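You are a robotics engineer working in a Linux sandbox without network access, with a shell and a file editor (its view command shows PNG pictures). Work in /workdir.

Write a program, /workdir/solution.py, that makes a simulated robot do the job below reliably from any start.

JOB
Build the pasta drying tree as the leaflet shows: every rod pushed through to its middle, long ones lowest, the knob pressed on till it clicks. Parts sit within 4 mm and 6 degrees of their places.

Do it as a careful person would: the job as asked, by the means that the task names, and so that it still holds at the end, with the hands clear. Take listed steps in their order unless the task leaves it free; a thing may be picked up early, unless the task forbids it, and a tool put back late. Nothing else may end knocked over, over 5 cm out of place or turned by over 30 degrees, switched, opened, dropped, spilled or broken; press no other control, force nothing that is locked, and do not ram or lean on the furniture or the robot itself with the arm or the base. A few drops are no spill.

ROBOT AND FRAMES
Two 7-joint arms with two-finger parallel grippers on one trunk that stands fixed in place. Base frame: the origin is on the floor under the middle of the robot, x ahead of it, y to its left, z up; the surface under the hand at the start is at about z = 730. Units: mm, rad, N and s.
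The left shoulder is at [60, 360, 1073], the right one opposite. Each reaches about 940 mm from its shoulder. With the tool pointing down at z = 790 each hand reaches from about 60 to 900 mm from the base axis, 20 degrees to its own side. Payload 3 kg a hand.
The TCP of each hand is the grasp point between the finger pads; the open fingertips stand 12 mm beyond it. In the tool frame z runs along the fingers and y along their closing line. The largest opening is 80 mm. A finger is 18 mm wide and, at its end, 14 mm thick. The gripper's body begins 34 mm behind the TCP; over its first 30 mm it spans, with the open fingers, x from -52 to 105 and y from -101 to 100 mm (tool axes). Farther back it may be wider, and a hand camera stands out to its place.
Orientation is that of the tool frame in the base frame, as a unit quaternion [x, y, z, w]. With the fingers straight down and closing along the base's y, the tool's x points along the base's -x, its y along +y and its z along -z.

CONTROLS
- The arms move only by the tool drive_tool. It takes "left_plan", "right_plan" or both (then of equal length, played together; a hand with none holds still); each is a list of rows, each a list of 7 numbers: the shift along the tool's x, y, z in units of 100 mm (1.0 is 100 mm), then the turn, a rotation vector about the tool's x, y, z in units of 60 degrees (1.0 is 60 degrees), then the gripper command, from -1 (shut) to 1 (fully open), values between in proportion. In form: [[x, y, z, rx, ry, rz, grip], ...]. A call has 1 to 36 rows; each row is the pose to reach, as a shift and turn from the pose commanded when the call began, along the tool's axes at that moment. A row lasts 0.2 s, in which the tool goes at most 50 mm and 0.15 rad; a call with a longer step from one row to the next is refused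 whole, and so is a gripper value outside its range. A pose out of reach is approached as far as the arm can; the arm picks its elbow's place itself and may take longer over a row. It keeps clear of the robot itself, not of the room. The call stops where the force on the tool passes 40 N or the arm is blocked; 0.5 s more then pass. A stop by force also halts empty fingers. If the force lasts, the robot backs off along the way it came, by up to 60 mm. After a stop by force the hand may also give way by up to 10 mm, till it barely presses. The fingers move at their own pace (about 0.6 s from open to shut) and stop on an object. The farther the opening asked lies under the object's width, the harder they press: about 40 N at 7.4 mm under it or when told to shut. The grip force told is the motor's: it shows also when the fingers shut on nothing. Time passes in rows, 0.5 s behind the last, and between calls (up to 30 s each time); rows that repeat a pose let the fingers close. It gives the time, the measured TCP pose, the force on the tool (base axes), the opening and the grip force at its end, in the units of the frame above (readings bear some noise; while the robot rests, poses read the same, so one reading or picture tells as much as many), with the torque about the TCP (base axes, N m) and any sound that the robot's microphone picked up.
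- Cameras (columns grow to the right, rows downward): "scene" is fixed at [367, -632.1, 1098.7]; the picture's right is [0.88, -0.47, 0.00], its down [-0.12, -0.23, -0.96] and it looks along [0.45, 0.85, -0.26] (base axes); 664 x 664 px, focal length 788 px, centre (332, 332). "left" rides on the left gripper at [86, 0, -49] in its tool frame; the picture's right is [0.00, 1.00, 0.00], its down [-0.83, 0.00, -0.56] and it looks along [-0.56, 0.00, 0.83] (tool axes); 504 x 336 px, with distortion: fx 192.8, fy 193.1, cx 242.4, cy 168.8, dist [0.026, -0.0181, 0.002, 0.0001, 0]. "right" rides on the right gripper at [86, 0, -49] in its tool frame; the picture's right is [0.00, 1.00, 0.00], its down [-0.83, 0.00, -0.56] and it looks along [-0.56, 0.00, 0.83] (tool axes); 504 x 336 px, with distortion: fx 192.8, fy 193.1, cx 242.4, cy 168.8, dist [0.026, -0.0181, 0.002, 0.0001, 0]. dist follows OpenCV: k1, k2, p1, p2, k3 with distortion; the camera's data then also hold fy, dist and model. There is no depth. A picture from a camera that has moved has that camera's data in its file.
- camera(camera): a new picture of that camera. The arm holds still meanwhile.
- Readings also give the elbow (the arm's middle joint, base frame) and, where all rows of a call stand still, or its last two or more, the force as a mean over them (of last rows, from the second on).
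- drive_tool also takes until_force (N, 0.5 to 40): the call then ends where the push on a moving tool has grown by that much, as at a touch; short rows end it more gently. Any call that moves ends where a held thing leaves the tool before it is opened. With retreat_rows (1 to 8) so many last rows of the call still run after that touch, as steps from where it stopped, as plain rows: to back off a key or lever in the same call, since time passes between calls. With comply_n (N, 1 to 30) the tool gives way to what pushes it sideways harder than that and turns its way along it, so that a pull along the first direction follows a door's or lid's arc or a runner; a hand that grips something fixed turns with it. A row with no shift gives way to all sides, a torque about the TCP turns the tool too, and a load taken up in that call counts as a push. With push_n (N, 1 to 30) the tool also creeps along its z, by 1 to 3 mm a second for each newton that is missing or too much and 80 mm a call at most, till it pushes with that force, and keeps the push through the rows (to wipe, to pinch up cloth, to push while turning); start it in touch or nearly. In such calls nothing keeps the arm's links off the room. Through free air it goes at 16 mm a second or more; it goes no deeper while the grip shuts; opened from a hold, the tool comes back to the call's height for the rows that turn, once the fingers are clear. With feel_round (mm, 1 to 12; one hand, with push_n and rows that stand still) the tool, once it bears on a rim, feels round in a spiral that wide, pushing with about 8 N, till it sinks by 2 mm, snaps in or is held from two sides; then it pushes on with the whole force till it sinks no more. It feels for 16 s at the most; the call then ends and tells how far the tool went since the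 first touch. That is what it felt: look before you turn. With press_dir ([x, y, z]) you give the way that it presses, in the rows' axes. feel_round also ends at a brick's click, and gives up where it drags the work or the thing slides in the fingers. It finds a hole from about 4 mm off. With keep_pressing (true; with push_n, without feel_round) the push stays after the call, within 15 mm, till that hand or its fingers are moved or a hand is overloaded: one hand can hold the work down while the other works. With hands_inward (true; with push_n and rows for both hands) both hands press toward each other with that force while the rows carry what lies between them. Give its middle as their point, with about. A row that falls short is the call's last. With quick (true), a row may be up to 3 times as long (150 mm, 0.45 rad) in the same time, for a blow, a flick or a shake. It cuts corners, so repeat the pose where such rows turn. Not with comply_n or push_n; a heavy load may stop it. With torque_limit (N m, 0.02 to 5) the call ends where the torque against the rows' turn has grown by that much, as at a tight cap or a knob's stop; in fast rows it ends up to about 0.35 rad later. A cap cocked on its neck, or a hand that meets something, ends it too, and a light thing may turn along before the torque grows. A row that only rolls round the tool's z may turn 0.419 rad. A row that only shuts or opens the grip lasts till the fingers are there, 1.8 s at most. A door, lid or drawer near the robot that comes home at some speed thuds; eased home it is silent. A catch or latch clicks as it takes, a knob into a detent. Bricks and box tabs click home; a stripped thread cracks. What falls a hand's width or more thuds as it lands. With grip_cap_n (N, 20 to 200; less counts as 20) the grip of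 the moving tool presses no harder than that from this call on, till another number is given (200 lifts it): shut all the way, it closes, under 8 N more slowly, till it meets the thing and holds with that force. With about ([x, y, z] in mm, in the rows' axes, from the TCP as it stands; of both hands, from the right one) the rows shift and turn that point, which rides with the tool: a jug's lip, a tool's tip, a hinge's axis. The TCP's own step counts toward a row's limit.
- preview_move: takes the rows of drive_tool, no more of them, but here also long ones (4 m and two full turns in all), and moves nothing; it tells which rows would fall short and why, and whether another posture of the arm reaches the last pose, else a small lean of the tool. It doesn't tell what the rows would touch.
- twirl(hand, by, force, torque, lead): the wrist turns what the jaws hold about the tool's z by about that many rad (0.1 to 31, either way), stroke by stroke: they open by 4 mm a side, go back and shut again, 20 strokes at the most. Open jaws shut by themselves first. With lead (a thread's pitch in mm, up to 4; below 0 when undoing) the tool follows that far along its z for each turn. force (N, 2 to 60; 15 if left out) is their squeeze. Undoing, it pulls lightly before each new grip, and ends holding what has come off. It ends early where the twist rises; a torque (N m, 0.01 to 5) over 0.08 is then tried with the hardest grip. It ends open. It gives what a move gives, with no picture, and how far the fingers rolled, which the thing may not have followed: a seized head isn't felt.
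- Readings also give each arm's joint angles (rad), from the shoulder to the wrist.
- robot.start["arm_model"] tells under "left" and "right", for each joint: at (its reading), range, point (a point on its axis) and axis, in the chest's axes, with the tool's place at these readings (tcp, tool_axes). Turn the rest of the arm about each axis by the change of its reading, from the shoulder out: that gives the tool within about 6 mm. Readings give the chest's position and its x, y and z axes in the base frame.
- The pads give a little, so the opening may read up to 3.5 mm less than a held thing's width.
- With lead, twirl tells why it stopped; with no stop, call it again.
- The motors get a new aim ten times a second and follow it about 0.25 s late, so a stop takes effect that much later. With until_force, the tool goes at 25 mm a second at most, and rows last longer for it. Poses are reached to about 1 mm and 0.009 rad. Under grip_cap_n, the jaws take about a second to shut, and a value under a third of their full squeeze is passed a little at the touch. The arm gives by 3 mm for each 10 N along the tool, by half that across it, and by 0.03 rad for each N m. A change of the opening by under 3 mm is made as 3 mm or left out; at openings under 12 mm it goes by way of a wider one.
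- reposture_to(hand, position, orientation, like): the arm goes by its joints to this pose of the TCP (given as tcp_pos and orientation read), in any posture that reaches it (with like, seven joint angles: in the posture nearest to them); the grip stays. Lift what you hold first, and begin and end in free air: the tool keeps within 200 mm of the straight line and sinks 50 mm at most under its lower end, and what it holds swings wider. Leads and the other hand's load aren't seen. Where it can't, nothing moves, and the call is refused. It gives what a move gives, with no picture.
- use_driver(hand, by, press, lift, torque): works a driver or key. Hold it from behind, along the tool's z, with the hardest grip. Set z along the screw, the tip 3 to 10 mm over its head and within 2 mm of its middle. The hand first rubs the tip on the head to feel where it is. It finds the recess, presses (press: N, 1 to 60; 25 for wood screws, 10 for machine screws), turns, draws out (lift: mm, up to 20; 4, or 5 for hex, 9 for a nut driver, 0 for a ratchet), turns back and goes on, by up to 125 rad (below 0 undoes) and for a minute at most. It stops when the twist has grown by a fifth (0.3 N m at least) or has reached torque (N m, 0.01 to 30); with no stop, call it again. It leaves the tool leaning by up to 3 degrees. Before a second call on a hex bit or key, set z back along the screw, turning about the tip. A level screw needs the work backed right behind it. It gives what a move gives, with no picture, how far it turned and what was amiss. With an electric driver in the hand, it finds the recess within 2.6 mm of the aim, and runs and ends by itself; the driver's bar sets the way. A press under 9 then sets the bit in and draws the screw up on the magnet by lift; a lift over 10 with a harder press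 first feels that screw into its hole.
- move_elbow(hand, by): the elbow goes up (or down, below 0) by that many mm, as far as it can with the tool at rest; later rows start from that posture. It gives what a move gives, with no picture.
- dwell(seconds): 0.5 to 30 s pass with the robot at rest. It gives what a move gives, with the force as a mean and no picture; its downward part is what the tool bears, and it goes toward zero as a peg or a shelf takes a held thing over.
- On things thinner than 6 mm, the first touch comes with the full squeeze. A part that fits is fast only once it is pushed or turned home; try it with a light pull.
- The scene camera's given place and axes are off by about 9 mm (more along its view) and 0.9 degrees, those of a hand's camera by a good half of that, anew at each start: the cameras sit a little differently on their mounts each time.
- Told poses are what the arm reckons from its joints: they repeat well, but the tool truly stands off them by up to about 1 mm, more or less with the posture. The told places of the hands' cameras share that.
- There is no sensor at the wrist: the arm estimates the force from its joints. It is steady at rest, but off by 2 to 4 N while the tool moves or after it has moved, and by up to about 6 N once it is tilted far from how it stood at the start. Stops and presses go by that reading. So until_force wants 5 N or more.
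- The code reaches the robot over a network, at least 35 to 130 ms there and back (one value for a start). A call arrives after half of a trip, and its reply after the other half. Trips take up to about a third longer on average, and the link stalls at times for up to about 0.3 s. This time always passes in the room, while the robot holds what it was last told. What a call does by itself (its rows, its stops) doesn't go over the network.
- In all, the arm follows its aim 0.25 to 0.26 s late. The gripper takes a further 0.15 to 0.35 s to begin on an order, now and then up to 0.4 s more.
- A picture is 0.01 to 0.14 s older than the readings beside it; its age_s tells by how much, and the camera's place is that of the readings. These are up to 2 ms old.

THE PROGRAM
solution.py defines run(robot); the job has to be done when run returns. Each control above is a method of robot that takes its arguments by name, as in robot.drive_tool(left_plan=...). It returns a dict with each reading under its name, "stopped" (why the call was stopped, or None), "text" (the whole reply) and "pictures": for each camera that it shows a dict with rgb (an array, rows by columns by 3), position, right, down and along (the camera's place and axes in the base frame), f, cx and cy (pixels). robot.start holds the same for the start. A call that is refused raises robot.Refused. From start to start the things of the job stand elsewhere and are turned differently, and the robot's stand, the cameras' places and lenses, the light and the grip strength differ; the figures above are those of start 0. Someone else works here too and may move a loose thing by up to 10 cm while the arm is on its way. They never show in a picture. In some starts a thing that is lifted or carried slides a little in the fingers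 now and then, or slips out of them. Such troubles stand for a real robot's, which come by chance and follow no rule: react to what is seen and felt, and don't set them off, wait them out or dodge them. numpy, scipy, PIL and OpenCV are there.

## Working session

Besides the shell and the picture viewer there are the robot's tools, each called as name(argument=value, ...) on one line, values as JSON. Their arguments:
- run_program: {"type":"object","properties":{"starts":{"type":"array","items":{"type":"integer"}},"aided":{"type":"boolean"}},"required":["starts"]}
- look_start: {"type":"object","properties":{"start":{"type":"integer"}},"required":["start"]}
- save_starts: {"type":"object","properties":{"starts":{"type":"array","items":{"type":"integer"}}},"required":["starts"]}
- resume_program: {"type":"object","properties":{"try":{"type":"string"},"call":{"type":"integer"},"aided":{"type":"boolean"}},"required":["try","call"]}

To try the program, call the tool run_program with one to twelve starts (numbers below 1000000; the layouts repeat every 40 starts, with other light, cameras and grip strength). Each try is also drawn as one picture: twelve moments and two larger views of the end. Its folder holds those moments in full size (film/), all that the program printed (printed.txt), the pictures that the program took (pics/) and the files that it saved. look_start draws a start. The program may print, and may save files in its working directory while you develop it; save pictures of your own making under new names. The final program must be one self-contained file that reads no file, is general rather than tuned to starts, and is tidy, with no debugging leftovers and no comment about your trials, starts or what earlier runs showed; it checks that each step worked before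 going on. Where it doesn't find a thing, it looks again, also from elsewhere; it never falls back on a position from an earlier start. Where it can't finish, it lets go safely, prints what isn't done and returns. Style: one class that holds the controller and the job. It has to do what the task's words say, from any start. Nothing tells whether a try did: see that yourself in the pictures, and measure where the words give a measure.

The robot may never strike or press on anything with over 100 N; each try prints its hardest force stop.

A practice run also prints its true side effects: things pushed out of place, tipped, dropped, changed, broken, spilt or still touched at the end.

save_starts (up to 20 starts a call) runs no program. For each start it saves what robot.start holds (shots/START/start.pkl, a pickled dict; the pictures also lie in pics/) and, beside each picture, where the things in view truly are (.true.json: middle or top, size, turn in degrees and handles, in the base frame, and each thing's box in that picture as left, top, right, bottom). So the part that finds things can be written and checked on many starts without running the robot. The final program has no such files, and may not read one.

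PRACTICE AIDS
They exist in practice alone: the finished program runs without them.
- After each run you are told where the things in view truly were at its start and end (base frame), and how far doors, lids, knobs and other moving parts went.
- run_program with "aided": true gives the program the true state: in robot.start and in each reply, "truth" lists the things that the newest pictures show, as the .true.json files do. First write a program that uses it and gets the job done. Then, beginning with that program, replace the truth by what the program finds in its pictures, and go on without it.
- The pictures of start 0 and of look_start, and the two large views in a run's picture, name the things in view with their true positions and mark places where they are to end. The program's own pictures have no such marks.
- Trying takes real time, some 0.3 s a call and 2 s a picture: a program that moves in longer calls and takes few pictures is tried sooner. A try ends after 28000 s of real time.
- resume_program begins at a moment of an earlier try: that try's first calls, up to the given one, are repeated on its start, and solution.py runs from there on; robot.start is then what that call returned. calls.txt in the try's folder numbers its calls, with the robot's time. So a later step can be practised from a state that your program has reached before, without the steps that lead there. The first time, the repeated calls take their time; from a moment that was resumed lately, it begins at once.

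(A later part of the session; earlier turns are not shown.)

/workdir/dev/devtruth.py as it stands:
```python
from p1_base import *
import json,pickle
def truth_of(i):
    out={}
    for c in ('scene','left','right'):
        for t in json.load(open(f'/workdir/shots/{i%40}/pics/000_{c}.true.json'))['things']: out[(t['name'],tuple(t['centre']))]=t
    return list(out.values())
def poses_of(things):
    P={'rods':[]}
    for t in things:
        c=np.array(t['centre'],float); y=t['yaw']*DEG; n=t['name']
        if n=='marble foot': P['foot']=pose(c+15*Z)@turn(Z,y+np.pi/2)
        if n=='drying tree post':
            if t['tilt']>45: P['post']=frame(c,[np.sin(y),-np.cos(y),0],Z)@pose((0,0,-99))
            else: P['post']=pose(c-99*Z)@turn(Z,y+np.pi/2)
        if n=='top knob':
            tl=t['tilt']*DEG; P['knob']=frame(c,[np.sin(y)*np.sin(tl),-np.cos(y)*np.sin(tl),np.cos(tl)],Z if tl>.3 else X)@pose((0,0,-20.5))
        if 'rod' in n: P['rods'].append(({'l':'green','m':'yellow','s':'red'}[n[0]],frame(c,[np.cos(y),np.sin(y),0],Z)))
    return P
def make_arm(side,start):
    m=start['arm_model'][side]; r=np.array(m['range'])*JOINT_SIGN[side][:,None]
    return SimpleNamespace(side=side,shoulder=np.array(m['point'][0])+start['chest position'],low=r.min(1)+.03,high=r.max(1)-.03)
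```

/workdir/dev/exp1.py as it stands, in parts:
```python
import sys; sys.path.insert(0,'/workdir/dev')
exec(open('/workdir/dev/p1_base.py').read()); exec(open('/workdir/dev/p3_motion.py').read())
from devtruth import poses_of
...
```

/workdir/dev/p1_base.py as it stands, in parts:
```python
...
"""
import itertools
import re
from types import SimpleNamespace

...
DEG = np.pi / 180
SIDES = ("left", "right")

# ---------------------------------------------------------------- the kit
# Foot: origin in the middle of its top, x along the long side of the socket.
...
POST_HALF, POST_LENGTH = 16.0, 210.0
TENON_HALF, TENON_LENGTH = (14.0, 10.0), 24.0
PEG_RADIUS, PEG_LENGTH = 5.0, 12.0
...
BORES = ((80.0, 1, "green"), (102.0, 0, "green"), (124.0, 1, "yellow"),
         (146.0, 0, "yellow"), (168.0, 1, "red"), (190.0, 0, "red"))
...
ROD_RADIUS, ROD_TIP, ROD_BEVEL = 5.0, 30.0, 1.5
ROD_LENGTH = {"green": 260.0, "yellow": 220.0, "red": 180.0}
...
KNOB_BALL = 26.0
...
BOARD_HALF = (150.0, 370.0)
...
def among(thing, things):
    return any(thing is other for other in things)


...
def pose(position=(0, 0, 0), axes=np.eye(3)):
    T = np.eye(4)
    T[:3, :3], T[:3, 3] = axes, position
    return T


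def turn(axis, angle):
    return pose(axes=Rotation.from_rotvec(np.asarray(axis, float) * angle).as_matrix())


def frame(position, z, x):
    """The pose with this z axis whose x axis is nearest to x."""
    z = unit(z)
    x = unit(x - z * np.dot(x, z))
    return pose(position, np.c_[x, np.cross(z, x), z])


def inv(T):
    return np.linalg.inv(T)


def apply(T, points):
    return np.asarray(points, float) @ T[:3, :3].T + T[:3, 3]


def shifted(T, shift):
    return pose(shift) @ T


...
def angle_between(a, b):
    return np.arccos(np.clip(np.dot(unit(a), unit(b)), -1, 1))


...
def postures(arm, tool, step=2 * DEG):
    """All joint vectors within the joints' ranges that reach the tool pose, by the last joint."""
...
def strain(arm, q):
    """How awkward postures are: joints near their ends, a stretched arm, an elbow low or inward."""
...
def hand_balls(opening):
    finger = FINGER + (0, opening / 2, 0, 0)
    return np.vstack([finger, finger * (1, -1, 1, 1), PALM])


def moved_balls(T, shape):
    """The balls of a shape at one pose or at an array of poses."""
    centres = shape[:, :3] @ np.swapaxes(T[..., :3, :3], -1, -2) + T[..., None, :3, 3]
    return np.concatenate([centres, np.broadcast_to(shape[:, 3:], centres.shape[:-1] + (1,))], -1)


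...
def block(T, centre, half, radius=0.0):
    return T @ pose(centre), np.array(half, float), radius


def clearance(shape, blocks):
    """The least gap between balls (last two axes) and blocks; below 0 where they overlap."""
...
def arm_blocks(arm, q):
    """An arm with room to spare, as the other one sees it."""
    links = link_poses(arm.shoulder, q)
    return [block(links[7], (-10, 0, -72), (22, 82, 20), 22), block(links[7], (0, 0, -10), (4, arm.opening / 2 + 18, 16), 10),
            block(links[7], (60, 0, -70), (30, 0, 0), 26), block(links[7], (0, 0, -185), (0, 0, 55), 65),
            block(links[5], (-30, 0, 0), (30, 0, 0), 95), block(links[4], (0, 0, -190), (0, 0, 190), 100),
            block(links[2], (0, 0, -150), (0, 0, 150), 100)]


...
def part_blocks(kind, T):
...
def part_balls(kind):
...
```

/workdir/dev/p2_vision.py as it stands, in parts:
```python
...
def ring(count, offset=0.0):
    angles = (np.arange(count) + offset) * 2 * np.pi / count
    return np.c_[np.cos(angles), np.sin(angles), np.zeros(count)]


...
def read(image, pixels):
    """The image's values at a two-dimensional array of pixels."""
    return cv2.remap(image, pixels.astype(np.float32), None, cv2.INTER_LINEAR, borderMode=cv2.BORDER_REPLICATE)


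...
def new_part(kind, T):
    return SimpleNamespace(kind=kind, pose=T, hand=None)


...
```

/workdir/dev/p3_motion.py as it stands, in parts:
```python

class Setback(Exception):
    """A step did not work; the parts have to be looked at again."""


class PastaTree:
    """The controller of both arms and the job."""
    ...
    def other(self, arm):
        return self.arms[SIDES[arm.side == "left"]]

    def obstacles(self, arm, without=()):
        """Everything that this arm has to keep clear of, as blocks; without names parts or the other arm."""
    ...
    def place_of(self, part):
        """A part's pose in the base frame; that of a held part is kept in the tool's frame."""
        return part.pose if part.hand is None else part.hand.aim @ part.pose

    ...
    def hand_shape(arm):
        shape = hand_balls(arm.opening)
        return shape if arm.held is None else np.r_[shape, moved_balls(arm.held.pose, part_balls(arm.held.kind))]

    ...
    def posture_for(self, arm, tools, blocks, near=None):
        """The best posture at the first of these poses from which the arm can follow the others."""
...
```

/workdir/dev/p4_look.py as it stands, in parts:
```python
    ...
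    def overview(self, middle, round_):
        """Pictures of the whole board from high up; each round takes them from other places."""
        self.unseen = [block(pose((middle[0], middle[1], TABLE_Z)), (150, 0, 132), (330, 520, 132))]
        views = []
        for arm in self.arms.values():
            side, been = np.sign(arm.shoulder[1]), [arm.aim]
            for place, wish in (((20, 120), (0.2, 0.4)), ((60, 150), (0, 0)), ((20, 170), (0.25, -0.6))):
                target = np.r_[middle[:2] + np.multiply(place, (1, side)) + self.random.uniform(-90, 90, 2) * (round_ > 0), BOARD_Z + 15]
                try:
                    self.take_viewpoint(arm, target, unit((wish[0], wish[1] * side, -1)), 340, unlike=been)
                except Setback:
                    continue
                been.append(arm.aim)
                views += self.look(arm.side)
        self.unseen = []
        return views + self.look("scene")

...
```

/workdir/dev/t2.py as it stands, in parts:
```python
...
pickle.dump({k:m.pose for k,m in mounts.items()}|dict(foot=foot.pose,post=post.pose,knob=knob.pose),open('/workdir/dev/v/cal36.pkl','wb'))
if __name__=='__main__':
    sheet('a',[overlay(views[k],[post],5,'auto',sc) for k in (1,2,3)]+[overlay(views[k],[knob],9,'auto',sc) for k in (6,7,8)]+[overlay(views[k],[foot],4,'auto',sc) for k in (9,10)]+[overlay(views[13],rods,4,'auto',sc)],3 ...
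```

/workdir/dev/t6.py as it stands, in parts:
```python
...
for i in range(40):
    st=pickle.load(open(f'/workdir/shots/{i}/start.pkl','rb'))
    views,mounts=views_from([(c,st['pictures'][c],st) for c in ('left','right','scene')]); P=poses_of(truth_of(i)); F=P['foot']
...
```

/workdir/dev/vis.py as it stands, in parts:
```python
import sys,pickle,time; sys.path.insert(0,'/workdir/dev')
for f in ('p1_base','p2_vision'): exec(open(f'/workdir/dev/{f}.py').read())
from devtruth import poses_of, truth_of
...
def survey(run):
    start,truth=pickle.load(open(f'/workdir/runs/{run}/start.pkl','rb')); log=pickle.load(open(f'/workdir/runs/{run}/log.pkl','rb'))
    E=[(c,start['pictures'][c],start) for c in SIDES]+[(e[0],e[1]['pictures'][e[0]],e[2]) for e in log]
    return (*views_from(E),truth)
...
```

run_program(starts=[41,42,43,44,45,46,47,48,49,50,51,52], aided=true)

```text
start 41: the program ran to its end; ended at 30 s after 18 calls; force stops 0; side effects: none; picture: runs/018_start41/film.png
truly, at the start (base frame, mm): marble foot middle [751.0, 194.0, 757.0], turned -88.0 degrees; drying tree post middle [778.0, 489.0, 758.0], turned -139.0 degrees; long drying rod middle [760.0, -80.0, 759.0], turned 2.0 degrees; long drying rod middle [756.0, 40.0, 759.0], turned 2.0 degrees; medium drying rod middle [763.0, -160.0, 759.0], turned 2.0 degrees; medium drying rod middle [759.0, -40.0, 759.0], turned 2.0 degrees; short drying rod middle [758.0, 0.0, 759.0], turned 2.0 degrees; short drying rod middle [761.0, -120.0, 759.0], turned 2.0 degrees; top knob middle [673.0, 510.0, 757.0], turned -43.0 degrees; black work board middle [752.0, 184.0, 746.0], turned -88.0 degrees
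truly, at the end (base frame, mm): marble foot middle [751.0, 194.0, 757.0], turned -88.0 degrees; drying tree post middle [778.0, 489.0, 758.0], turned -139.0 degrees; long drying rod middle [760.0, -80.0, 759.0], turned 2.0 degrees; long drying rod middle [756.0, 40.0, 759.0], turned 2.0 degrees; medium drying rod middle [763.0, -160.0, 759.0], turned 2.0 degrees; medium drying rod middle [759.0, -40.0, 759.0], turned 2.0 degrees; short drying rod middle [758.0, 0.0, 759.0], turned 2.0 degrees; short drying rod middle [761.0, -120.0, 759.0], turned 2.0 degrees; top knob middle [673.0, 510.0, 757.0], turned -43.0 degrees; black work board middle [752.0, 184.0, 746.0], turned -88.0 degrees
post [0.49, 0.38] green [0.55, 0.52, 0.24] yellow [0.53, 0.52, 0.18] red [0.48, 0.47, 0.24] knob [0.35, 0.28]

start 42: the program ran to its end; ended at 30 s after 18 calls; force stops 0; side effects: none; picture: runs/018_start42/film.png
truly, at the start (base frame, mm): marble foot middle [789.0, 137.0, 757.0], turned -89.0 degrees; drying tree post middle [813.0, 480.0, 758.0], turned -97.0 degrees; long drying rod middle [795.0, -138.0, 759.0], turned 1.0 degrees; long drying rod middle [792.0, -18.0, 759.0], turned 1.0 degrees; medium drying rod middle [796.0, -218.0, 759.0], turned 1.0 degrees; medium drying rod middle [794.0, -98.0, 759.0], turned 1.0 degrees; short drying rod middle [793.0, -58.0, 759.0], turned 1.0 degrees; short drying rod middle [795.0, -178.0, 759.0], turned 1.0 degrees; top knob middle [750.0, 310.0, 757.0], turned -33.0 degrees; black work board middle [789.0, 127.0, 746.0], turned -89.0 degrees
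truly, at the end (base frame, mm): marble foot middle [789.0, 137.0, 757.0], turned -89.0 degrees; drying tree post middle [813.0, 480.0, 758.0], turned -97.0 degrees; long drying rod middle [795.0, -138.0, 759.0], turned 1.0 degrees; long drying rod middle [792.0, -18.0, 759.0], turned 1.0 degrees; medium drying rod middle [796.0, -218.0, 759.0], turned 1.0 degrees; medium drying rod middle [794.0, -98.0, 759.0], turned 1.0 degrees; short drying rod middle [793.0, -58.0, 759.0], turned 1.0 degrees; short drying rod middle [795.0, -178.0, 759.0], turned 1.0 degrees; top knob middle [750.0, 310.0, 757.0], turned -33.0 degrees; black work board middle [789.0, 127.0, 746.0], turned -89.0 degrees
post [0.46, 0.36] green [0.57, 0.57, 0.29] yellow [0.56, 0.45, 0.29] red [0.53, 0.51, 0.25] knob [0.44, 0.26]

start 43: the program ran to its end; ended at 34 s after 19 calls; force stops 0; side effects: none; picture: runs/018_start43/film.png
truly, at the start (base frame, mm): marble foot middle [729.0, 59.0, 757.0], turned -84.0 degrees; drying tree post middle [826.0, 179.0, 865.0], turned -99.0 degrees; long drying rod middle [760.0, -215.0, 759.0], turned 6.0 degrees; long drying rod middle [746.0, -95.0, 759.0], turned 6.0 degrees; medium drying rod middle [768.0, -294.0, 759.0], turned 6.0 degrees; medium drying rod middle [755.0, -175.0, 759.0], turned 6.0 degrees; short drying rod middle [751.0, -135.0, 759.0], turned 6.0 degrees; short drying rod middle [764.0, -254.0, 759.0], turned 6.0 degrees; top knob middle [621.0, 65.0, 757.0], turned -25.0 degrees; black work board middle [730.0, 49.0, 746.0], turned -84.0 degrees
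truly, at the end (base frame, mm): marble foot middle [729.0, 59.0, 757.0], turned -84.0 degrees; drying tree post middle [826.0, 179.0, 865.0], turned -99.0 degrees; long drying rod middle [760.0, -215.0, 759.0], turned 6.0 degrees; long drying rod middle [746.0, -95.0, 759.0], turned 6.0 degrees; medium drying rod middle [768.0, -294.0, 759.0], turned 6.0 degrees; medium drying rod middle [755.0, -175.0, 759.0], turned 6.0 degrees; short drying rod middle [751.0, -135.0, 759.0], turned 6.0 degrees; short drying rod middle [764.0, -254.0, 759.0], turned 6.0 degrees; top knob middle [621.0, 65.0, 757.0], turned -25.0 degrees; black work board middle [730.0, 49.0, 746.0], turned -84.0 degrees
post [0.49, 0.37] green [0.54, 0.51, 0.24] yellow [0.55, 0.43, 0.26] red [0.44, 0.41, 0.22] knob [0.37, 0.23]

start 44: the program ran to its end; ended at 36 s after 20 calls; force stops 0; side effects: none; picture: runs/018_start44/film.png
truly, at the start (base frame, mm): marble foot middle [750.0, 80.0, 757.0], turned -89.0 degrees; drying tree post middle [877.0, 205.0, 758.0], turned 4.0 degrees; long drying rod middle [757.0, -195.0, 759.0], turned 1.0 degrees; long drying rod middle [754.0, -75.0, 759.0], turned 1.0 degrees; medium drying rod middle [758.0, -275.0, 759.0], turned 1.0 degrees; medium drying rod middle [756.0, -155.0, 759.0], turned 1.0 degrees; short drying rod middle [755.0, -115.0, 759.0], turned 1.0 degrees; short drying rod middle [758.0, -235.0, 759.0], turned 1.0 degrees; top knob middle [648.0, 244.0, 757.0], turned -83.0 degrees; black work board middle [751.0, 70.0, 746.0], turned -89.0 degrees
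truly, at the end (base frame, mm): marble foot middle [750.0, 80.0, 757.0], turned -89.0 degrees; drying tree post middle [877.0, 205.0, 758.0], turned 4.0 degrees; long drying rod middle [757.0, -195.0, 759.0], turned 1.0 degrees; long drying rod middle [754.0, -75.0, 759.0], turned 1.0 degrees; medium drying rod middle [758.0, -275.0, 759.0], turned 1.0 degrees; medium drying rod middle [756.0, -155.0, 759.0], turned 1.0 degrees; short drying rod middle [755.0, -115.0, 759.0], turned 1.0 degrees; short drying rod middle [758.0, -235.0, 759.0], turned 1.0 degrees; top knob middle [648.0, 244.0, 757.0], turned -83.0 degrees; black work board middle [751.0, 70.0, 746.0], turned -89.0 degrees
post [0.48, 0.37] green [0.49, 0.49, 0.16] yellow [0.55, 0.47, 0.23] red [0.46, 0.45, 0.18] knob [0.34, 0.26]

start 45: the program ran to its end; ended at 34 s after 19 calls; force stops 0; side effects: none; picture: runs/018_start45/film.png
truly, at the start (base frame, mm): marble foot middle [753.0, 45.0, 757.0], turned -90.0 degrees; drying tree post middle [854.0, 268.0, 758.0], turned -175.0 degrees; long drying rod middle [755.0, -230.0, 759.0], turned 0.0 degrees; long drying rod middle [754.0, -110.0, 759.0], turned 0.0 degrees; medium drying rod middle [755.0, -310.0, 759.0], turned 0.0 degrees; medium drying rod middle [754.0, -190.0, 759.0], turned 0.0 degrees; short drying rod middle [754.0, -150.0, 759.0], turned 0.0 degrees; short drying rod middle [755.0, -270.0, 759.0], turned 0.0 degrees; top knob middle [701.0, 280.0, 757.0], turned -70.0 degrees; black work board middle [753.0, 35.0, 746.0], turned -90.0 degrees
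truly, at the end (base frame, mm): marble foot middle [753.0, 45.0, 757.0], turned -90.0 degrees; drying tree post middle [854.0, 268.0, 758.0], turned -175.0 degrees; long drying rod middle [755.0, -230.0, 759.0], turned 0.0 degrees; long drying rod middle [754.0, -110.0, 759.0], turned 0.0 degrees; medium drying rod middle [755.0, -310.0, 759.0], turned 0.0 degrees; medium drying rod middle [754.0, -190.0, 759.0], turned 0.0 degrees; short drying rod middle [754.0, -150.0, 759.0], turned 0.0 degrees; short drying rod middle [755.0, -270.0, 759.0], turned 0.0 degrees; top knob middle [701.0, 280.0, 757.0], turned -70.0 degrees; black work board middle [753.0, 35.0, 746.0], turned -90.0 degrees
post [0.51, 0.39] green [0.53, 0.52, 0.24] yellow [0.54, 0.47, 0.27] red [0.45, 0.44, 0.13] knob [0.42, 0.29]

start 46: the program ran to its end; ended at 28 s after 17 calls; force stops 0; side effects: none; picture: runs/018_start46/film.png
truly, at the start (base frame, mm): marble foot middle [760.0, 140.0, 757.0], turned -87.0 degrees; drying tree post middle [791.0, 429.0, 758.0], turned 102.0 degrees; long drying rod middle [772.0, -135.0, 759.0], turned 3.0 degrees; long drying rod middle [767.0, -15.0, 759.0], turned 3.0 degrees; medium drying rod middle [776.0, -215.0, 759.0], turned 3.0 degrees; medium drying rod middle [770.0, -95.0, 759.0], turned 3.0 degrees; short drying rod middle [769.0, -55.0, 759.0], turned 3.0 degrees; short drying rod middle [774.0, -175.0, 759.0], turned 3.0 degrees; top knob middle [679.0, 441.0, 757.0], turned -91.0 degrees; black work board middle [760.0, 130.0, 746.0], turned -87.0 degrees
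truly, at the end (base frame, mm): marble foot middle [760.0, 140.0, 757.0], turned -87.0 degrees; drying tree post middle [791.0, 429.0, 758.0], turned 102.0 degrees; long drying rod middle [772.0, -135.0, 759.0], turned 3.0 degrees; long drying rod middle [767.0, -15.0, 759.0], turned 3.0 degrees; medium drying rod middle [776.0, -215.0, 759.0], turned 3.0 degrees; medium drying rod middle [770.0, -95.0, 759.0], turned 3.0 degrees; short drying rod middle [769.0, -55.0, 759.0], turned 3.0 degrees; short drying rod middle [774.0, -175.0, 759.0], turned 3.0 degrees; top knob middle [679.0, 441.0, 757.0], turned -91.0 degrees; black work board middle [760.0, 130.0, 746.0], turned -87.0 degrees
post [0.47, 0.37] green [0.5, 0.48, 0.26] yellow [0.55, 0.45, 0.24] red [0.43, 0.42, 0.22] knob [0.38, 0.25]

start 47: the program ran to its end; ended at 37 s after 21 calls; force stops 0; side effects: none; picture: runs/018_start47/film.png
truly, at the start (base frame, mm): marble foot middle [708.0, 108.0, 757.0], turned -89.0 degrees; drying tree post middle [772.0, 244.0, 758.0], turned 102.0 degrees; long drying rod middle [714.0, -167.0, 759.0], turned 1.0 degrees; long drying rod middle [711.0, -47.0, 759.0], turned 1.0 degrees; medium drying rod middle [716.0, -247.0, 759.0], turned 1.0 degrees; medium drying rod middle [713.0, -127.0, 759.0], turned 1.0 degrees; short drying rod middle [712.0, -87.0, 759.0], turned 1.0 degrees; short drying rod middle [715.0, -207.0, 759.0], turned 1.0 degrees; top knob middle [596.0, 297.0, 757.0], turned 145.0 degrees; black work board middle [708.0, 98.0, 746.0], turned -89.0 degrees
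truly, at the end (base frame, mm): marble foot middle [708.0, 108.0, 757.0], turned -89.0 degrees; drying tree post middle [772.0, 244.0, 758.0], turned 102.0 degrees; long drying rod middle [714.0, -167.0, 759.0], turned 1.0 degrees; long drying rod middle [711.0, -47.0, 759.0], turned 1.0 degrees; medium drying rod middle [716.0, -247.0, 759.0], turned 1.0 degrees; medium drying rod middle [713.0, -127.0, 759.0], turned 1.0 degrees; short drying rod middle [712.0, -87.0, 759.0], turned 1.0 degrees; short drying rod middle [715.0, -207.0, 759.0], turned 1.0 degrees; top knob middle [596.0, 297.0, 757.0], turned 145.0 degrees; black work board middle [708.0, 98.0, 746.0], turned -89.0 degrees
post [0.44, 0.33] green [0.51, 0.48, 0.24] yellow [0.51, 0.5, 0.28] red [0.44, 0.43, 0.22] knob [0.43, 0.31]

start 48: the program ran to its end; ended at 28 s after 19 calls; force stops 0; side effects: none; picture: runs/018_start48/film.png
truly, at the start (base frame, mm): marble foot middle [720.0, 132.0, 757.0], turned -93.0 degrees; drying tree post middle [836.0, 174.0, 758.0], turned 171.0 degrees; long drying rod middle [706.0, -143.0, 759.0], turned -3.0 degrees; long drying rod middle [712.0, -23.0, 759.0], turned -3.0 degrees; medium drying rod middle [702.0, -223.0, 759.0], turned -3.0 degrees; medium drying rod middle [708.0, -103.0, 759.0], turned -3.0 degrees; short drying rod middle [710.0, -63.0, 759.0], turned -3.0 degrees; short drying rod middle [704.0, -183.0, 759.0], turned -3.0 degrees; top knob middle [662.0, 429.0, 757.0], turned -105.0 degrees; black work board middle [720.0, 122.0, 746.0], turned -93.0 degrees
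truly, at the end (base frame, mm): marble foot middle [720.0, 132.0, 757.0], turned -93.0 degrees; drying tree post middle [836.0, 174.0, 758.0], turned 171.0 degrees; long drying rod middle [706.0, -143.0, 759.0], turned -3.0 degrees; long drying rod middle [712.0, -23.0, 759.0], turned -3.0 degrees; medium drying rod middle [702.0, -223.0, 759.0], turned -3.0 degrees; medium drying rod middle [708.0, -103.0, 759.0], turned -3.0 degrees; short drying rod middle [710.0, -63.0, 759.0], turned -3.0 degrees; short drying rod middle [704.0, -183.0, 759.0], turned -3.0 degrees; top knob middle [662.0, 429.0, 757.0], turned -105.0 degrees; black work board middle [720.0, 122.0, 746.0], turned -93.0 degrees; drying tree leaflet middle [1026.0, 10.0, 863.0], turned -83.0 degrees
post [0.51, 0.4] green [0.57, 0.55, 0.09] yellow [0.6, 0.48, 0.27] red [0.47, 0.45, 0.19] knob [0.47, 0.28]

start 49: the program ran to its end; ended at 35 s after 20 calls; force stops 0; side effects: none; picture: runs/018_start49/film.png
truly, at the start (base frame, mm): marble foot middle [726.0, 43.0, 757.0], turned -89.0 degrees; drying tree post middle [851.0, 229.0, 758.0], turned 164.0 degrees; long drying rod middle [729.0, -232.0, 759.0], turned 1.0 degrees; long drying rod middle [728.0, -112.0, 759.0], turned 1.0 degrees; medium drying rod middle [730.0, -312.0, 759.0], turned 1.0 degrees; medium drying rod middle [729.0, -192.0, 759.0], turned 1.0 degrees; short drying rod middle [728.0, -152.0, 759.0], turned 1.0 degrees; short drying rod middle [730.0, -272.0, 759.0], turned 1.0 degrees; top knob middle [632.0, 303.0, 757.0], turned -142.0 degrees; black work board middle [726.0, 33.0, 746.0], turned -89.0 degrees
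truly, at the end (base frame, mm): marble foot middle [726.0, 43.0, 757.0], turned -89.0 degrees; drying tree post middle [851.0, 229.0, 758.0], turned 164.0 degrees; long drying rod middle [729.0, -232.0, 759.0], turned 1.0 degrees; long drying rod middle [728.0, -112.0, 759.0], turned 1.0 degrees; medium drying rod middle [730.0, -312.0, 759.0], turned 1.0 degrees; medium drying rod middle [729.0, -192.0, 759.0], turned 1.0 degrees; short drying rod middle [728.0, -152.0, 759.0], turned 1.0 degrees; short drying rod middle [730.0, -272.0, 759.0], turned 1.0 degrees; top knob middle [632.0, 303.0, 757.0], turned -142.0 degrees; black work board middle [726.0, 33.0, 746.0], turned -89.0 degrees
post [0.45, 0.37] green [0.52, 0.47, 0.23] yellow [0.53, 0.49, 0.28] red [0.43, 0.42, 0.23] knob [0.45, 0.29]

start 50: the program ran to its end; ended at 30 s after 19 calls; force stops 0; side effects: none; picture: runs/018_start50/film.png
truly, at the start (base frame, mm): marble foot middle [787.0, 157.0, 757.0], turned -88.0 degrees; drying tree post middle [900.0, 294.0, 758.0], turned 23.0 degrees; long drying rod middle [796.0, -118.0, 759.0], turned 2.0 degrees; long drying rod middle [792.0, 2.0, 759.0], turned 2.0 degrees; medium drying rod middle [799.0, -198.0, 759.0], turned 2.0 degrees; medium drying rod middle [795.0, -78.0, 759.0], turned 2.0 degrees; short drying rod middle [794.0, -38.0, 759.0], turned 2.0 degrees; short drying rod middle [797.0, -158.0, 759.0], turned 2.0 degrees; top knob middle [686.0, 453.0, 757.0], turned 89.0 degrees; black work board middle [788.0, 147.0, 746.0], turned -88.0 degrees
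truly, at the end (base frame, mm): marble foot middle [787.0, 157.0, 757.0], turned -88.0 degrees; drying tree post middle [900.0, 294.0, 758.0], turned 23.0 degrees; long drying rod middle [796.0, -118.0, 759.0], turned 2.0 degrees; long drying rod middle [792.0, 2.0, 759.0], turned 2.0 degrees; medium drying rod middle [799.0, -198.0, 759.0], turned 2.0 degrees; medium drying rod middle [795.0, -78.0, 759.0], turned 2.0 degrees; short drying rod middle [794.0, -38.0, 759.0], turned 2.0 degrees; short drying rod middle [797.0, -158.0, 759.0], turned 2.0 degrees; top knob middle [686.0, 453.0, 757.0], turned 89.0 degrees; black work board middle [788.0, 147.0, 746.0], turned -88.0 degrees; drying tree leaflet middle [1115.0, 8.0, 863.0], turned -85.0 degrees
post [0.48, 0.39] green [0.54, 0.51, 0.24] yellow [0.52, 0.49, 0.27] red [0.46, 0.45, 0.24] knob [0.39, 0.31]

start 51: the program ran to its end; ended at 27 s after 18 calls; force stops 0; side effects: none; picture: runs/018_start51/film.png
truly, at the start (base frame, mm): marble foot middle [743.0, 145.0, 757.0], turned -90.0 degrees; drying tree post middle [870.0, 210.0, 758.0], turned -7.0 degrees; long drying rod middle [742.0, -130.0, 759.0], turned 0.0 degrees; long drying rod middle [742.0, -10.0, 759.0], turned 0.0 degrees; medium drying rod middle [742.0, -210.0, 759.0], turned 0.0 degrees; medium drying rod middle [742.0, -90.0, 759.0], turned 0.0 degrees; short drying rod middle [742.0, -50.0, 759.0], turned 0.0 degrees; short drying rod middle [742.0, -170.0, 759.0], turned 0.0 degrees; top knob middle [730.0, 469.0, 757.0], turned 99.0 degrees; black work board middle [743.0, 135.0, 746.0], turned -90.0 degrees
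truly, at the end (base frame, mm): marble foot middle [743.0, 145.0, 757.0], turned -90.0 degrees; drying tree post middle [870.0, 210.0, 758.0], turned -7.0 degrees; long drying rod middle [742.0, -130.0, 759.0], turned 0.0 degrees; long drying rod middle [742.0, -10.0, 759.0], turned 0.0 degrees; medium drying rod middle [742.0, -210.0, 759.0], turned 0.0 degrees; medium drying rod middle [742.0, -90.0, 759.0], turned 0.0 degrees; short drying rod middle [742.0, -50.0, 759.0], turned 0.0 degrees; short drying rod middle [742.0, -170.0, 759.0], turned 0.0 degrees; top knob middle [730.0, 469.0, 757.0], turned 99.0 degrees; drying tree leaflet middle [1059.0, -12.0, 863.0], turned -98.0 degrees; black work board middle [743.0, 135.0, 746.0], turned -90.0 degrees
post [0.44, 0.34] green [0.54, 0.51, 0.26] yellow [0.56, 0.52] red [0.47, 0.44, 0.24] knob [0.38, 0.28]

start 52: the program ran to its end; ended at 34 s after 19 calls; force stops 0; side effects: none; picture: runs/018_start52/film.png
truly, at the start (base frame, mm): marble foot middle [760.0, 5.0, 757.0], turned -91.0 degrees; drying tree post middle [884.0, 103.0, 758.0], turned -176.0 degrees; long drying rod middle [757.0, -270.0, 759.0], turned -1.0 degrees; long drying rod middle [758.0, -150.0, 759.0], turned -1.0 degrees; medium drying rod middle [756.0, -350.0, 759.0], turned -1.0 degrees; medium drying rod middle [757.0, -230.0, 759.0], turned -1.0 degrees; short drying rod middle [758.0, -190.0, 759.0], turned -1.0 degrees; short drying rod middle [757.0, -310.0, 759.0], turned -1.0 degrees; top knob middle [697.0, 298.0, 757.0], turned -30.0 degrees; black work board middle [760.0, -5.0, 746.0], turned -91.0 degrees
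truly, at the end (base frame, mm): marble foot middle [760.0, 5.0, 757.0], turned -91.0 degrees; drying tree post middle [884.0, 103.0, 758.0], turned -176.0 degrees; long drying rod middle [757.0, -270.0, 759.0], turned -1.0 degrees; long drying rod middle [758.0, -150.0, 759.0], turned -1.0 degrees; medium drying rod middle [756.0, -350.0, 759.0], turned -1.0 degrees; medium drying rod middle [757.0, -230.0, 759.0], turned -1.0 degrees; short drying rod middle [758.0, -190.0, 759.0], turned -1.0 degrees; short drying rod middle [757.0, -310.0, 759.0], turned -1.0 degrees; top knob middle [697.0, 298.0, 757.0], turned -30.0 degrees; black work board middle [760.0, -5.0, 746.0], turned -91.0 degrees
post [0.49, 0.38] green [0.53, 0.51, 0.21] yellow [0.55, 0.48, 0.25] red [0.48, 0.46] knob [0.39, 0.24]
```

```bash
cd /workdir
cat > dev/t7.py <<'E'
from vis import *
import glob
for d in sorted(glob.glob('/workdir/runs/017_*')+glob.glob('/workdir/runs/018_*')):
    i=int(d.split('start')[1]); start,log,parts=pickle.load(open(d+'/survey.pkl','rb'))
    P={k:T for k,T in parts}; th={t['name']:t for t in truth_of(i)}
    tp=th['drying tree post']; tk=th['top knob']; F=P['foot']
    ax=P['post'][:3,2]; kx=P['knob'][:3,2]
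    yaw=lambda v:np.degrees(np.arctan2(v[1],v[0]))
    w=lambda a:(a+180)%360-180
    lf=P.get('leaflet')
    print(i,'post err',apply(P['post'],99*Z)-tp['centre'],'dyaw %.0f'%w(yaw(ax)-tp['yaw']),'up',P['post'][2,:3].round(2),'| knob',apply(P['knob'],20.5*Z)-tk['centre'],'dyaw %.0f z %.2f'%(w(yaw(kx)-tk['yaw']),kx[2]),'| foot',F[:2,3]-th['marble foot']['centre'][:2],'leaf',None if lf is None else (inv(F)@lf)[:2,3].round(), None if lf is None else round(yaw(lf[:3,0])), len(log))
print(tp,tk)
E
cd dev && python3 t7.py
```

```text
40 post err [1.24 0.61 0.75] dyaw 115 up [-0.02 -1.    0.  ] | knob [0.28 0.18 0.79] dyaw -61 z -0.08 | foot [1.09 1.05] leaf [ 230. -124.] -1 8
41 post err [1.2  0.43 0.47] dyaw -90 up [ 1.    0.02 -0.  ] | knob [ 0.19 -0.73  0.49] dyaw -1 z -0.07 | foot [ 0.82 -0.08] leaf [197. -28.] 1 8
42 post err [-0.78  0.06  0.13] dyaw -90 up [ 1. -0.  0.] | knob [-0.35 -0.39  0.82] dyaw 1 z -0.10 | foot [ 0.37 -0.  ] leaf [244.  25.] -15 8
43 post err [0.35 0.83 0.63] dyaw -47 up [-0. -0.  1.] | knob [-0.03  0.3   0.23] dyaw -61 z -0.08 | foot [0.26 0.19] leaf [ 260. -101.] 15 8
44 post err [1.28 0.39 0.46] dyaw -90 up [ 1.   -0.01  0.  ] | knob [-0.63 -1.13  0.65] dyaw -0 z -0.09 | foot [ 1.67 -0.11] leaf [278. -58.] -9 8
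45 post err [1.1  0.35 0.32] dyaw -90 up [1.   0.01 0.  ] | knob [-0.16  0.64  0.59] dyaw -1 z -0.06 | foot [0.46 0.38] leaf [239. -53.] 11 8
46 post err [1.42 1.42 0.4 ] dyaw -90 up [-1. -0. -0.] | knob [-0.    0.5   0.56] dyaw -0 z -0.09 | foot [0.29 0.34] leaf [226.  41.] 3 8
47 post err [-0.83  0.38  0.54] dyaw -90 up [ 1.   -0.02  0.  ] | knob [-1.19 -0.12  1.17] dyaw 0 z -0.08 | foot [-0.76 -0.3 ] leaf [264. -51.] 13 8
48 post err [-0.03 -0.39  0.3 ] dyaw -90 up [1.   0.01 0.  ] | knob [-0.11  0.41  0.81] dyaw -0 z -0.10 | foot [ 0.14 -0.34] leaf [ 219. -121.] 6 8
49 post err [ 0.62 -0.01  0.05] dyaw -90 up [1.   0.02 0.  ] | knob [-1.27 -0.79  0.41] dyaw 0 z -0.08 | foot [-0.32 -0.04] leaf [220. -16.] 6 8
50 post err [1.36 0.59 0.44] dyaw -90 up [ 1.   -0.01  0.  ] | knob [0.05 0.11 0.48] dyaw -0 z -0.08 | foot [1.01 0.05] leaf [ 230. -165.] 5 8
51 post err [-0.02  1.48  0.43] dyaw -90 up [ 1.   -0.02  0.  ] | knob [-1.17  0.43  0.12] dyaw 0 z -0.10 | foot [-0.34  1.55] leaf [ 224. -145.] -8 8
52 post err [0.22 0.14 0.42] dyaw -90 up [1.   0.01 0.  ] | knob [-1.02 -0.28  0.69] dyaw -0 z -0.09 | foot [ 0.26 -0.14] leaf [235. 126.] -14 8
{'name': 'drying tree post', 'centre': [884.0, 103.0, 758.0], 'size': [32.0, 32.0, 246.0], 'yaw': -176.0, 'tilt': 90, 'foot_top_z': [742.0, 774.0], 'box': [325, 217, 418, 236]} {'name': 'top knob', 'centre': [697.0, 298.0, 757.0], 'size': [31.0, 31.0, 41.0], 'yaw': -30.0, 'tilt': 95, 'foot_top_z': [740.0, 775.0], 'box': [470, 164, 496, 182]}
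```

```bash
cd /workdir && python3 - <<'E'
p='dev/p1_base.py'; s=open(p).read()
s=s.replace("import itertools\nimport re\n","import functools\nimport heapq\nimport itertools\nimport re\n")
s=s.replace('''SIDES = ("left", "right")
''','''SIDES = ("left", "right")
Setback = RuntimeError  # Raised where a step did not work and the parts have to be looked at again.
''')
s=s.replace("block(links[7], (0, 0, -10), (4, arm.opening / 2 + 18, 16), 10),","block(links[7], (0, 0, -10), (4, max(arm.opening, arm.width) / 2 + 18, 16), 10),")
s=s.replace('''    return [block(links[7], (-10, 0, -72), (22, 82, 20), 22), block(links[7], (0, 0, -10), (4, max(arm.opening, arm.width) / 2 + 18, 16), 10),
''','''    return [block(links[7], (-10, 0, -72), (22, 82, 20), 22),
            block(links[7], (0, 0, -10), (4, max(arm.opening, arm.width) / 2 + 18, 16), 10),
''')
s+='''

# ---------------------------------------------------------------- steps and grasps
# A step: the kind of part, what takes it, its place on that, and how far it slides in along its -z.
STEPS = [SimpleNamespace(name="the post into the foot", kind="post", base="foot", place=np.eye(4), depth=TENON_LENGTH),
         *(SimpleNamespace(name=f"a {kind} rod into bore {number}", kind=kind, base="post", depth=ROD_LENGTH[kind] / 2 + POST_HALF,
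                           place=frame(height * Z, np.eye(3)[axis], Z)) for number, (height, axis, kind) in enumerate(BORES, 1)),
         SimpleNamespace(name="the knob onto the post", kind="knob", base="post", place=pose(POST_LENGTH * Z), depth=PEG_LENGTH)]
KIT = {"post": 1, "green": 2, "yellow": 2, "red": 2, "knob": 1}
HOVER, LIFT, STAND_OFF = 80.0, 55.0, 28.0


def symmetries(kind):
    """The turns that leave a part looking the same."""
    spins = [turn(Z, angle * DEG) for angle in range(0, 360, 180 if kind == "post" else 15)]
    return spins + [turn(X, np.pi) @ T for T in spins if kind in ROD_LENGTH]


def misfit(step, base, T):
    """How far a part at T stands out of its place along the way in, how far aside, and by what angle."""
    local = inv(base @ step.place) @ T
    position, axis = local[:3, 3], local[:3, 2]
    if step.kind in ROD_LENGTH:
        return position[2], np.linalg.norm(np.cross(position, axis)), np.arccos(min(abs(axis[2]), 1))
    twist = np.arccos(min(abs(local[0, 0]), 1)) if step.kind == "post" else 0
    return position[2], np.linalg.norm(position[:2]), max(angle_between(axis, Z), twist)


def grasp(at, camera_side, tilt, back, opening, cost, roll=0):
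    """A tool pose in a part's frame: from its +x side at this height, tilted to point at its -z end."""
    T = turn(Z, roll * DEG) @ frame(at * Z, -X, camera_side * Z) @ turn(Y, -camera_side * tilt * DEG) @ pose(-back * Z)
    return SimpleNamespace(pose=T, opening=opening, cost=cost)


@functools.cache
def grasps_of(kind):
    if kind == "post":
        return [grasp(at, side, tilt, 2, 2 * POST_HALF + 0.4 * abs(lean) + 2 * slack, roll=face + lean,
                      cost=((at - 110) / 45) ** 2 + ((tilt - 15) / 40) ** 2 + abs(lean) / 7 + (side < 0) * 0.3 + (9 - slack) / 4)
                for at, side, tilt, face, lean, slack in itertools.product(
                    (60, 85, 110, 135, 160, 185), (1, -1), range(-30, 61, 15), (0, 90), range(-30, 31, 10), (9, 5))]
    if kind == "knob":
        return [grasp(KNOB_BALL, side, tilt, back, 31 + 2 * slack, ((tilt - 30) / 35) ** 2 + (back - 1) / 4 + (9 - slack) / 4)
                for side, tilt, back, slack in itertools.product((1, -1), range(-10, 71, 10), (1, 4), (9, 5))]
    return [grasp(at, 1, tilt, back, 2 * ROD_RADIUS + 2 * slack,
                  ((at - 80) / 25) ** 2 + ((tilt - 15) / 10) ** 2 + ((back - 3) / 4) ** 2 + (9 - slack) / 4)
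            for at, tilt, back, slack in itertools.product((66, 80, 96, 112), (6, 15, 27), (3, 6, 8.5, 10), (9, 5))
            if at < ROD_LENGTH[kind] / 2 - 8]


def tightness(gap, ample):
    """The cost of a small clearance."""
    return np.where(gap > 0.3, 6 * np.maximum(1 - gap / ample, 0) ** 2, np.inf)


def least_strain(arm, tool):
    return strain(arm, postures(arm, tool, 5 * DEG)).min(initial=np.inf)


def cheapest(searches):
    """The result and cost of the cheapest search, or None. A search is a cost so far and a generator
    that yields further costs and returns its result; it is run only while it is the cheapest."""
    heap = [(cost, k, search) for k, (cost, search) in enumerate(searches) if cost < np.inf]
    heapq.heapify(heap)
    while heap:
        cost, k, search = heapq.heappop(heap)
        try:
            cost += next(search)
        except StopIteration as end:
            return end.value, cost
        if cost < np.inf:
            heapq.heappush(heap, (cost, k, search))
    return None, np.inf
'''
open(p,'w').write(s)

p='dev/p3_motion.py'; s=open(p).read()
s=s.replace('''class Setback(Exception):
    """A step did not work; the parts have to be looked at again."""


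''','')
s=s.replace("self.unseen","self.keep_out")
s=s.replace("shape = hand_balls(arm.opening)\n","shape = hand_balls(max(arm.opening, arm.width))\n")
open(p,'w').write(s)
p='dev/p4_look.py'; s=open(p).read()
s=s.replace("self.unseen","self.keep_out")
open(p,'w').write(s)
E
cat > dev/p5_plan.py <<'E'

    # ------------------------------------------------------------ planning

    def find(self, kind):
        return next(part for part in self.parts if part.kind == kind)

    def seats_for(self, step):
        """The poses in which a step's part may end, each with the pose from which it goes in."""
        place = self.find(step.base).pose @ step.place
        return [SimpleNamespace(pose=place @ T, start=place @ T @ pose((step.depth + STAND_OFF) * Z), cost=0.0)
                for T in symmetries(step.kind)]

    def resting_seats(self, part):
        """Poses just above free places on the board where a part can be laid down."""
        board, foot = self.find("board").pose, self.find("foot").pose
        things = [shape for other in self.parts if other is not part for shape in part_blocks(other.kind, self.place_of(other))][1:]
        things.append(block(foot, (0, 0, 0), (0, 0, 200), 130))
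        middle, height = {"post": (POST_LENGTH / 2, POST_HALF), "knob": (KNOB_BALL, 15)}.get(part.kind, (0, ROD_RADIUS))
        seats = []
        for x, y, way in itertools.product(range(-110, 60, 40), range(-330, 331, 30), ring(8)):
            T = board @ frame((x, y, height + 12), way, Z) @ pose(-middle * Z)
            shape = moved_balls(T, part_balls(part.kind))
            if (abs(apply(inv(board), shape[:, :3])[:, :2]) < np.subtract(BOARD_HALF, 5)).all():
                cost = tightness(clearance(shape, things), 50) + x / 100 + 1.1 + self.random.random()
                seats += [SimpleNamespace(pose=T @ turn(Z, roll * DEG), start=shifted(T @ turn(Z, roll * DEG), LIFT * Z), cost=cost)
                          for roll in range(0, 360, 90 if part.kind == "post" else 360)]
        return sorted(seats, key=lambda seat: seat.cost)[:48]

    def plan_placing(self, arm, grip, opening, seats, blocks):
        """The seat that suits this grip best, with the tool's poses and first posture, and its cost."""
        starts, ends = (np.array([getattr(seat, end) for seat in seats]) @ grip for end in ("start", "pose"))
        aways = ends @ pose(-HOVER * Z)
        sweep = np.r_[np.linspace(starts, ends, 5), np.linspace(ends, aways, 4)[1:]]
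        gaps = clearance(moved_balls(sweep, hand_balls(opening)), blocks).min(0)

        def search(seat, tools):
            bound = max(least_strain(arm, tool) for tool in tools[:2])
            yield bound
            q, cost = self.posture_for(arm, tools, blocks)
            yield max(cost - bound, 0)
            return SimpleNamespace(seat=seat, tools=tools, q=q)

        return cheapest((seat.cost + tightness(gap - 3, 20), search(seat, tools))
                        for seat, gap, *tools in zip(seats, gaps, starts, ends, aways))

    def plan_picking(self, part, lift, seats=None):
        """The arm and grasp by which a part is best taken, moved by lift and brought to one of the seats."""
        blocks = self.obstacles(self.arms["left"], (part, self.arms["right"]))
        own = part_blocks(part.kind, part.pose)
        grasps = grasps_of(part.kind)
        upright = part.pose if part.kind == "post" else frame(part.pose[:3, 3], part.pose[:3, 2], Z + 0.01 * X)

        @functools.cache
        def placing_cost(side, k):
            return self.plan_placing(self.arms[side], grasps[k].pose, grasps[k].opening, seats, blocks)[1] if seats else 0

        def search(arm, k, T):
            tool = T @ grasps[k].pose
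            tools = [tool @ pose(-HOVER * Z), tool, shifted(tool, lift)]
            bound = least_strain(arm, tool)
            yield bound
            shape = moved_balls(np.linspace(tool, [tools[0], tools[2]], 4), hand_balls(grasps[k].opening))
            yield tightness(min(clearance(shape, blocks).min(), clearance(shape[:, 0], own).min() + 6), 10)
            yield placing_cost(arm.side, k)
            q, cost = self.posture_for(arm, tools, blocks)
            yield max(cost - bound, 0)
            return SimpleNamespace(arm=arm, part=part, turned=T, grasp=grasps[k], tools=tools, q=q)

        searches = []
        for T in upright @ symmetries(part.kind):
            for k, option in enumerate(grasps):
                closing, pointing = T[2, :3] @ option.pose[:3, 1:3]
                if abs(closing) < 0.72 and pointing < 0.1:
                    searches += [(option.cost + 5 * closing ** 2, search(arm, k, T)) for arm in self.arms.values()]
        return cheapest(searches)
E
cat > dev/t8.py <<'E'
import sys,pickle,time,glob; sys.path.insert(0,'/workdir/dev')
exec(''.join(open(f'/workdir/dev/{f}.py').read() for f in ('p1_base','p2_vision','p3_motion','p4_look','p5_plan')))
from devtruth import truth_of
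np.set_printoptions(precision=2,suppress=True,linewidth=200)
def world(i):
    start=pickle.load(open(f'/workdir/shots/{i}/start.pkl','rb'))
    s=PastaTree(SimpleNamespace(start=start)); d=glob.glob(f'/workdir/runs/01[78]_start{40+i}')
    if d: s.parts=[new_part(k,T) for k,T in pickle.load(open(d[0]+'/survey.pkl','rb'))[2]]; return s
    th=truth_of(i); P={}
    for t in th:
        c=np.array(t['centre'],float); y=t['yaw']*DEG; n=t['name']
        if n=='marble foot': F=pose(c+15*Z)@turn(Z,y+np.pi/2); s.parts=[new_part('board',F@pose((0,-10,-30))),new_part('foot',F),new_part('leaflet',F@pose((225,-50,-42)))]+s.parts
        if n=='drying tree post': s.parts.append(new_part('post',frame(c,[np.sin(y),-np.cos(y),0],Z)@pose((0,0,-99)) if t['tilt']>45 else pose(c-99*Z)@turn(Z,y)))
        if n=='top knob': s.parts.append(new_part('knob',frame(c,[np.cos(y),np.sin(y),-.085],Z)@pose((0,0,-20.5))))
        if 'rod' in n: s.parts.append(new_part({'l':'green','m':'yellow','s':'red'}[n[0]],frame(c,[np.cos(y),np.sin(y),0],Z)))
    return s
def describe(p):
    G=p.grasp.pose; t=p.tools[1]
    return f"{p.arm.side[0]} at{G[2,3]:.0f} tilt{np.degrees(np.arcsin(-G[2,2])):.0f} cam{np.sign(G[2,0]):+.0f} lean{np.degrees(np.arcsin(t[2,1])):.0f} op{p.grasp.opening:.0f}"
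if __name__=='__main__':
  which=[int(x) for x in sys.argv[2].split(',')]
  for i in eval(sys.argv[1]):
    s=world(i); used=[]; out=[]
    for n,step in enumerate(STEPS):
        c=[p for p in s.parts if p.kind==step.kind and not among(p,used)]
        if not c: out.append('missing'); break
        part=c[0]; used.append(part)
        if n in which:
            t=time.time(); seats=s.seats_for(step); plan,cost=s.plan_picking(part,LIFT*Z,seats)
            if plan is None: out.append(f'{n}: NONE {time.time()-t:.0f}s')
            else:
                pl,c2=s.plan_placing(plan.arm,plan.grasp.pose,plan.grasp.opening,seats,s.obstacles(plan.arm,(part,s.other(plan.arm))))
                z=pl.tools[1][:3,2]
                out.append(f'{n}: {describe(plan)} >az{np.degrees(np.arctan2(z[1],z[0])):.0f} dn{np.degrees(np.arcsin(-z[2])):.0f} c{cost:.1f}/{c2:.1f} {time.time()-t:.0f}s')
        part.pose=s.find(step.base).pose@step.place
    print(i,' | '.join(out),flush=True)
E
cd dev && timeout 550 python3 t8.py "[0,3]" 0,1,2,5,6,7
```

```text
0 0: NONE 1s | 1: l at81 tilt15 cam+1 lean0 op28 >az-87 dn75 c0.8/0.0 0s | 2: r at81 tilt15 cam+1 lean0 op28 >az65 dn57 c0.9/0.0 0s | 5: r at81 tilt15 cam+1 lean0 op28 >az31 dn57 c0.9/0.0 0s | 6: r at81 tilt15 cam+1 lean0 op28 >az65 dn57 c0.9/0.0 0s | 7: l at26 tilt-0 cam-1 lean-0 op49 >az-42 dn-0 c3.2/1.0 1s
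3 0: l at136 tilt30 cam+1 lean-0 op50 >az6 dn30 c1.7/0.4 0s | 1: r at81 tilt15 cam+1 lean0 op28 >az52 dn69 c0.7/0.0 0s | 2: r at81 tilt15 cam+1 lean0 op28 >az50 dn69 c0.7/0.0 0s | 5: r at81 tilt15 cam+1 lean0 op28 >az52 dn69 c0.7/0.0 0s | 6: r at81 tilt15 cam+1 lean0 op28 >az50 dn69 c0.7/0.0 0s | 7: NONE 2s
```

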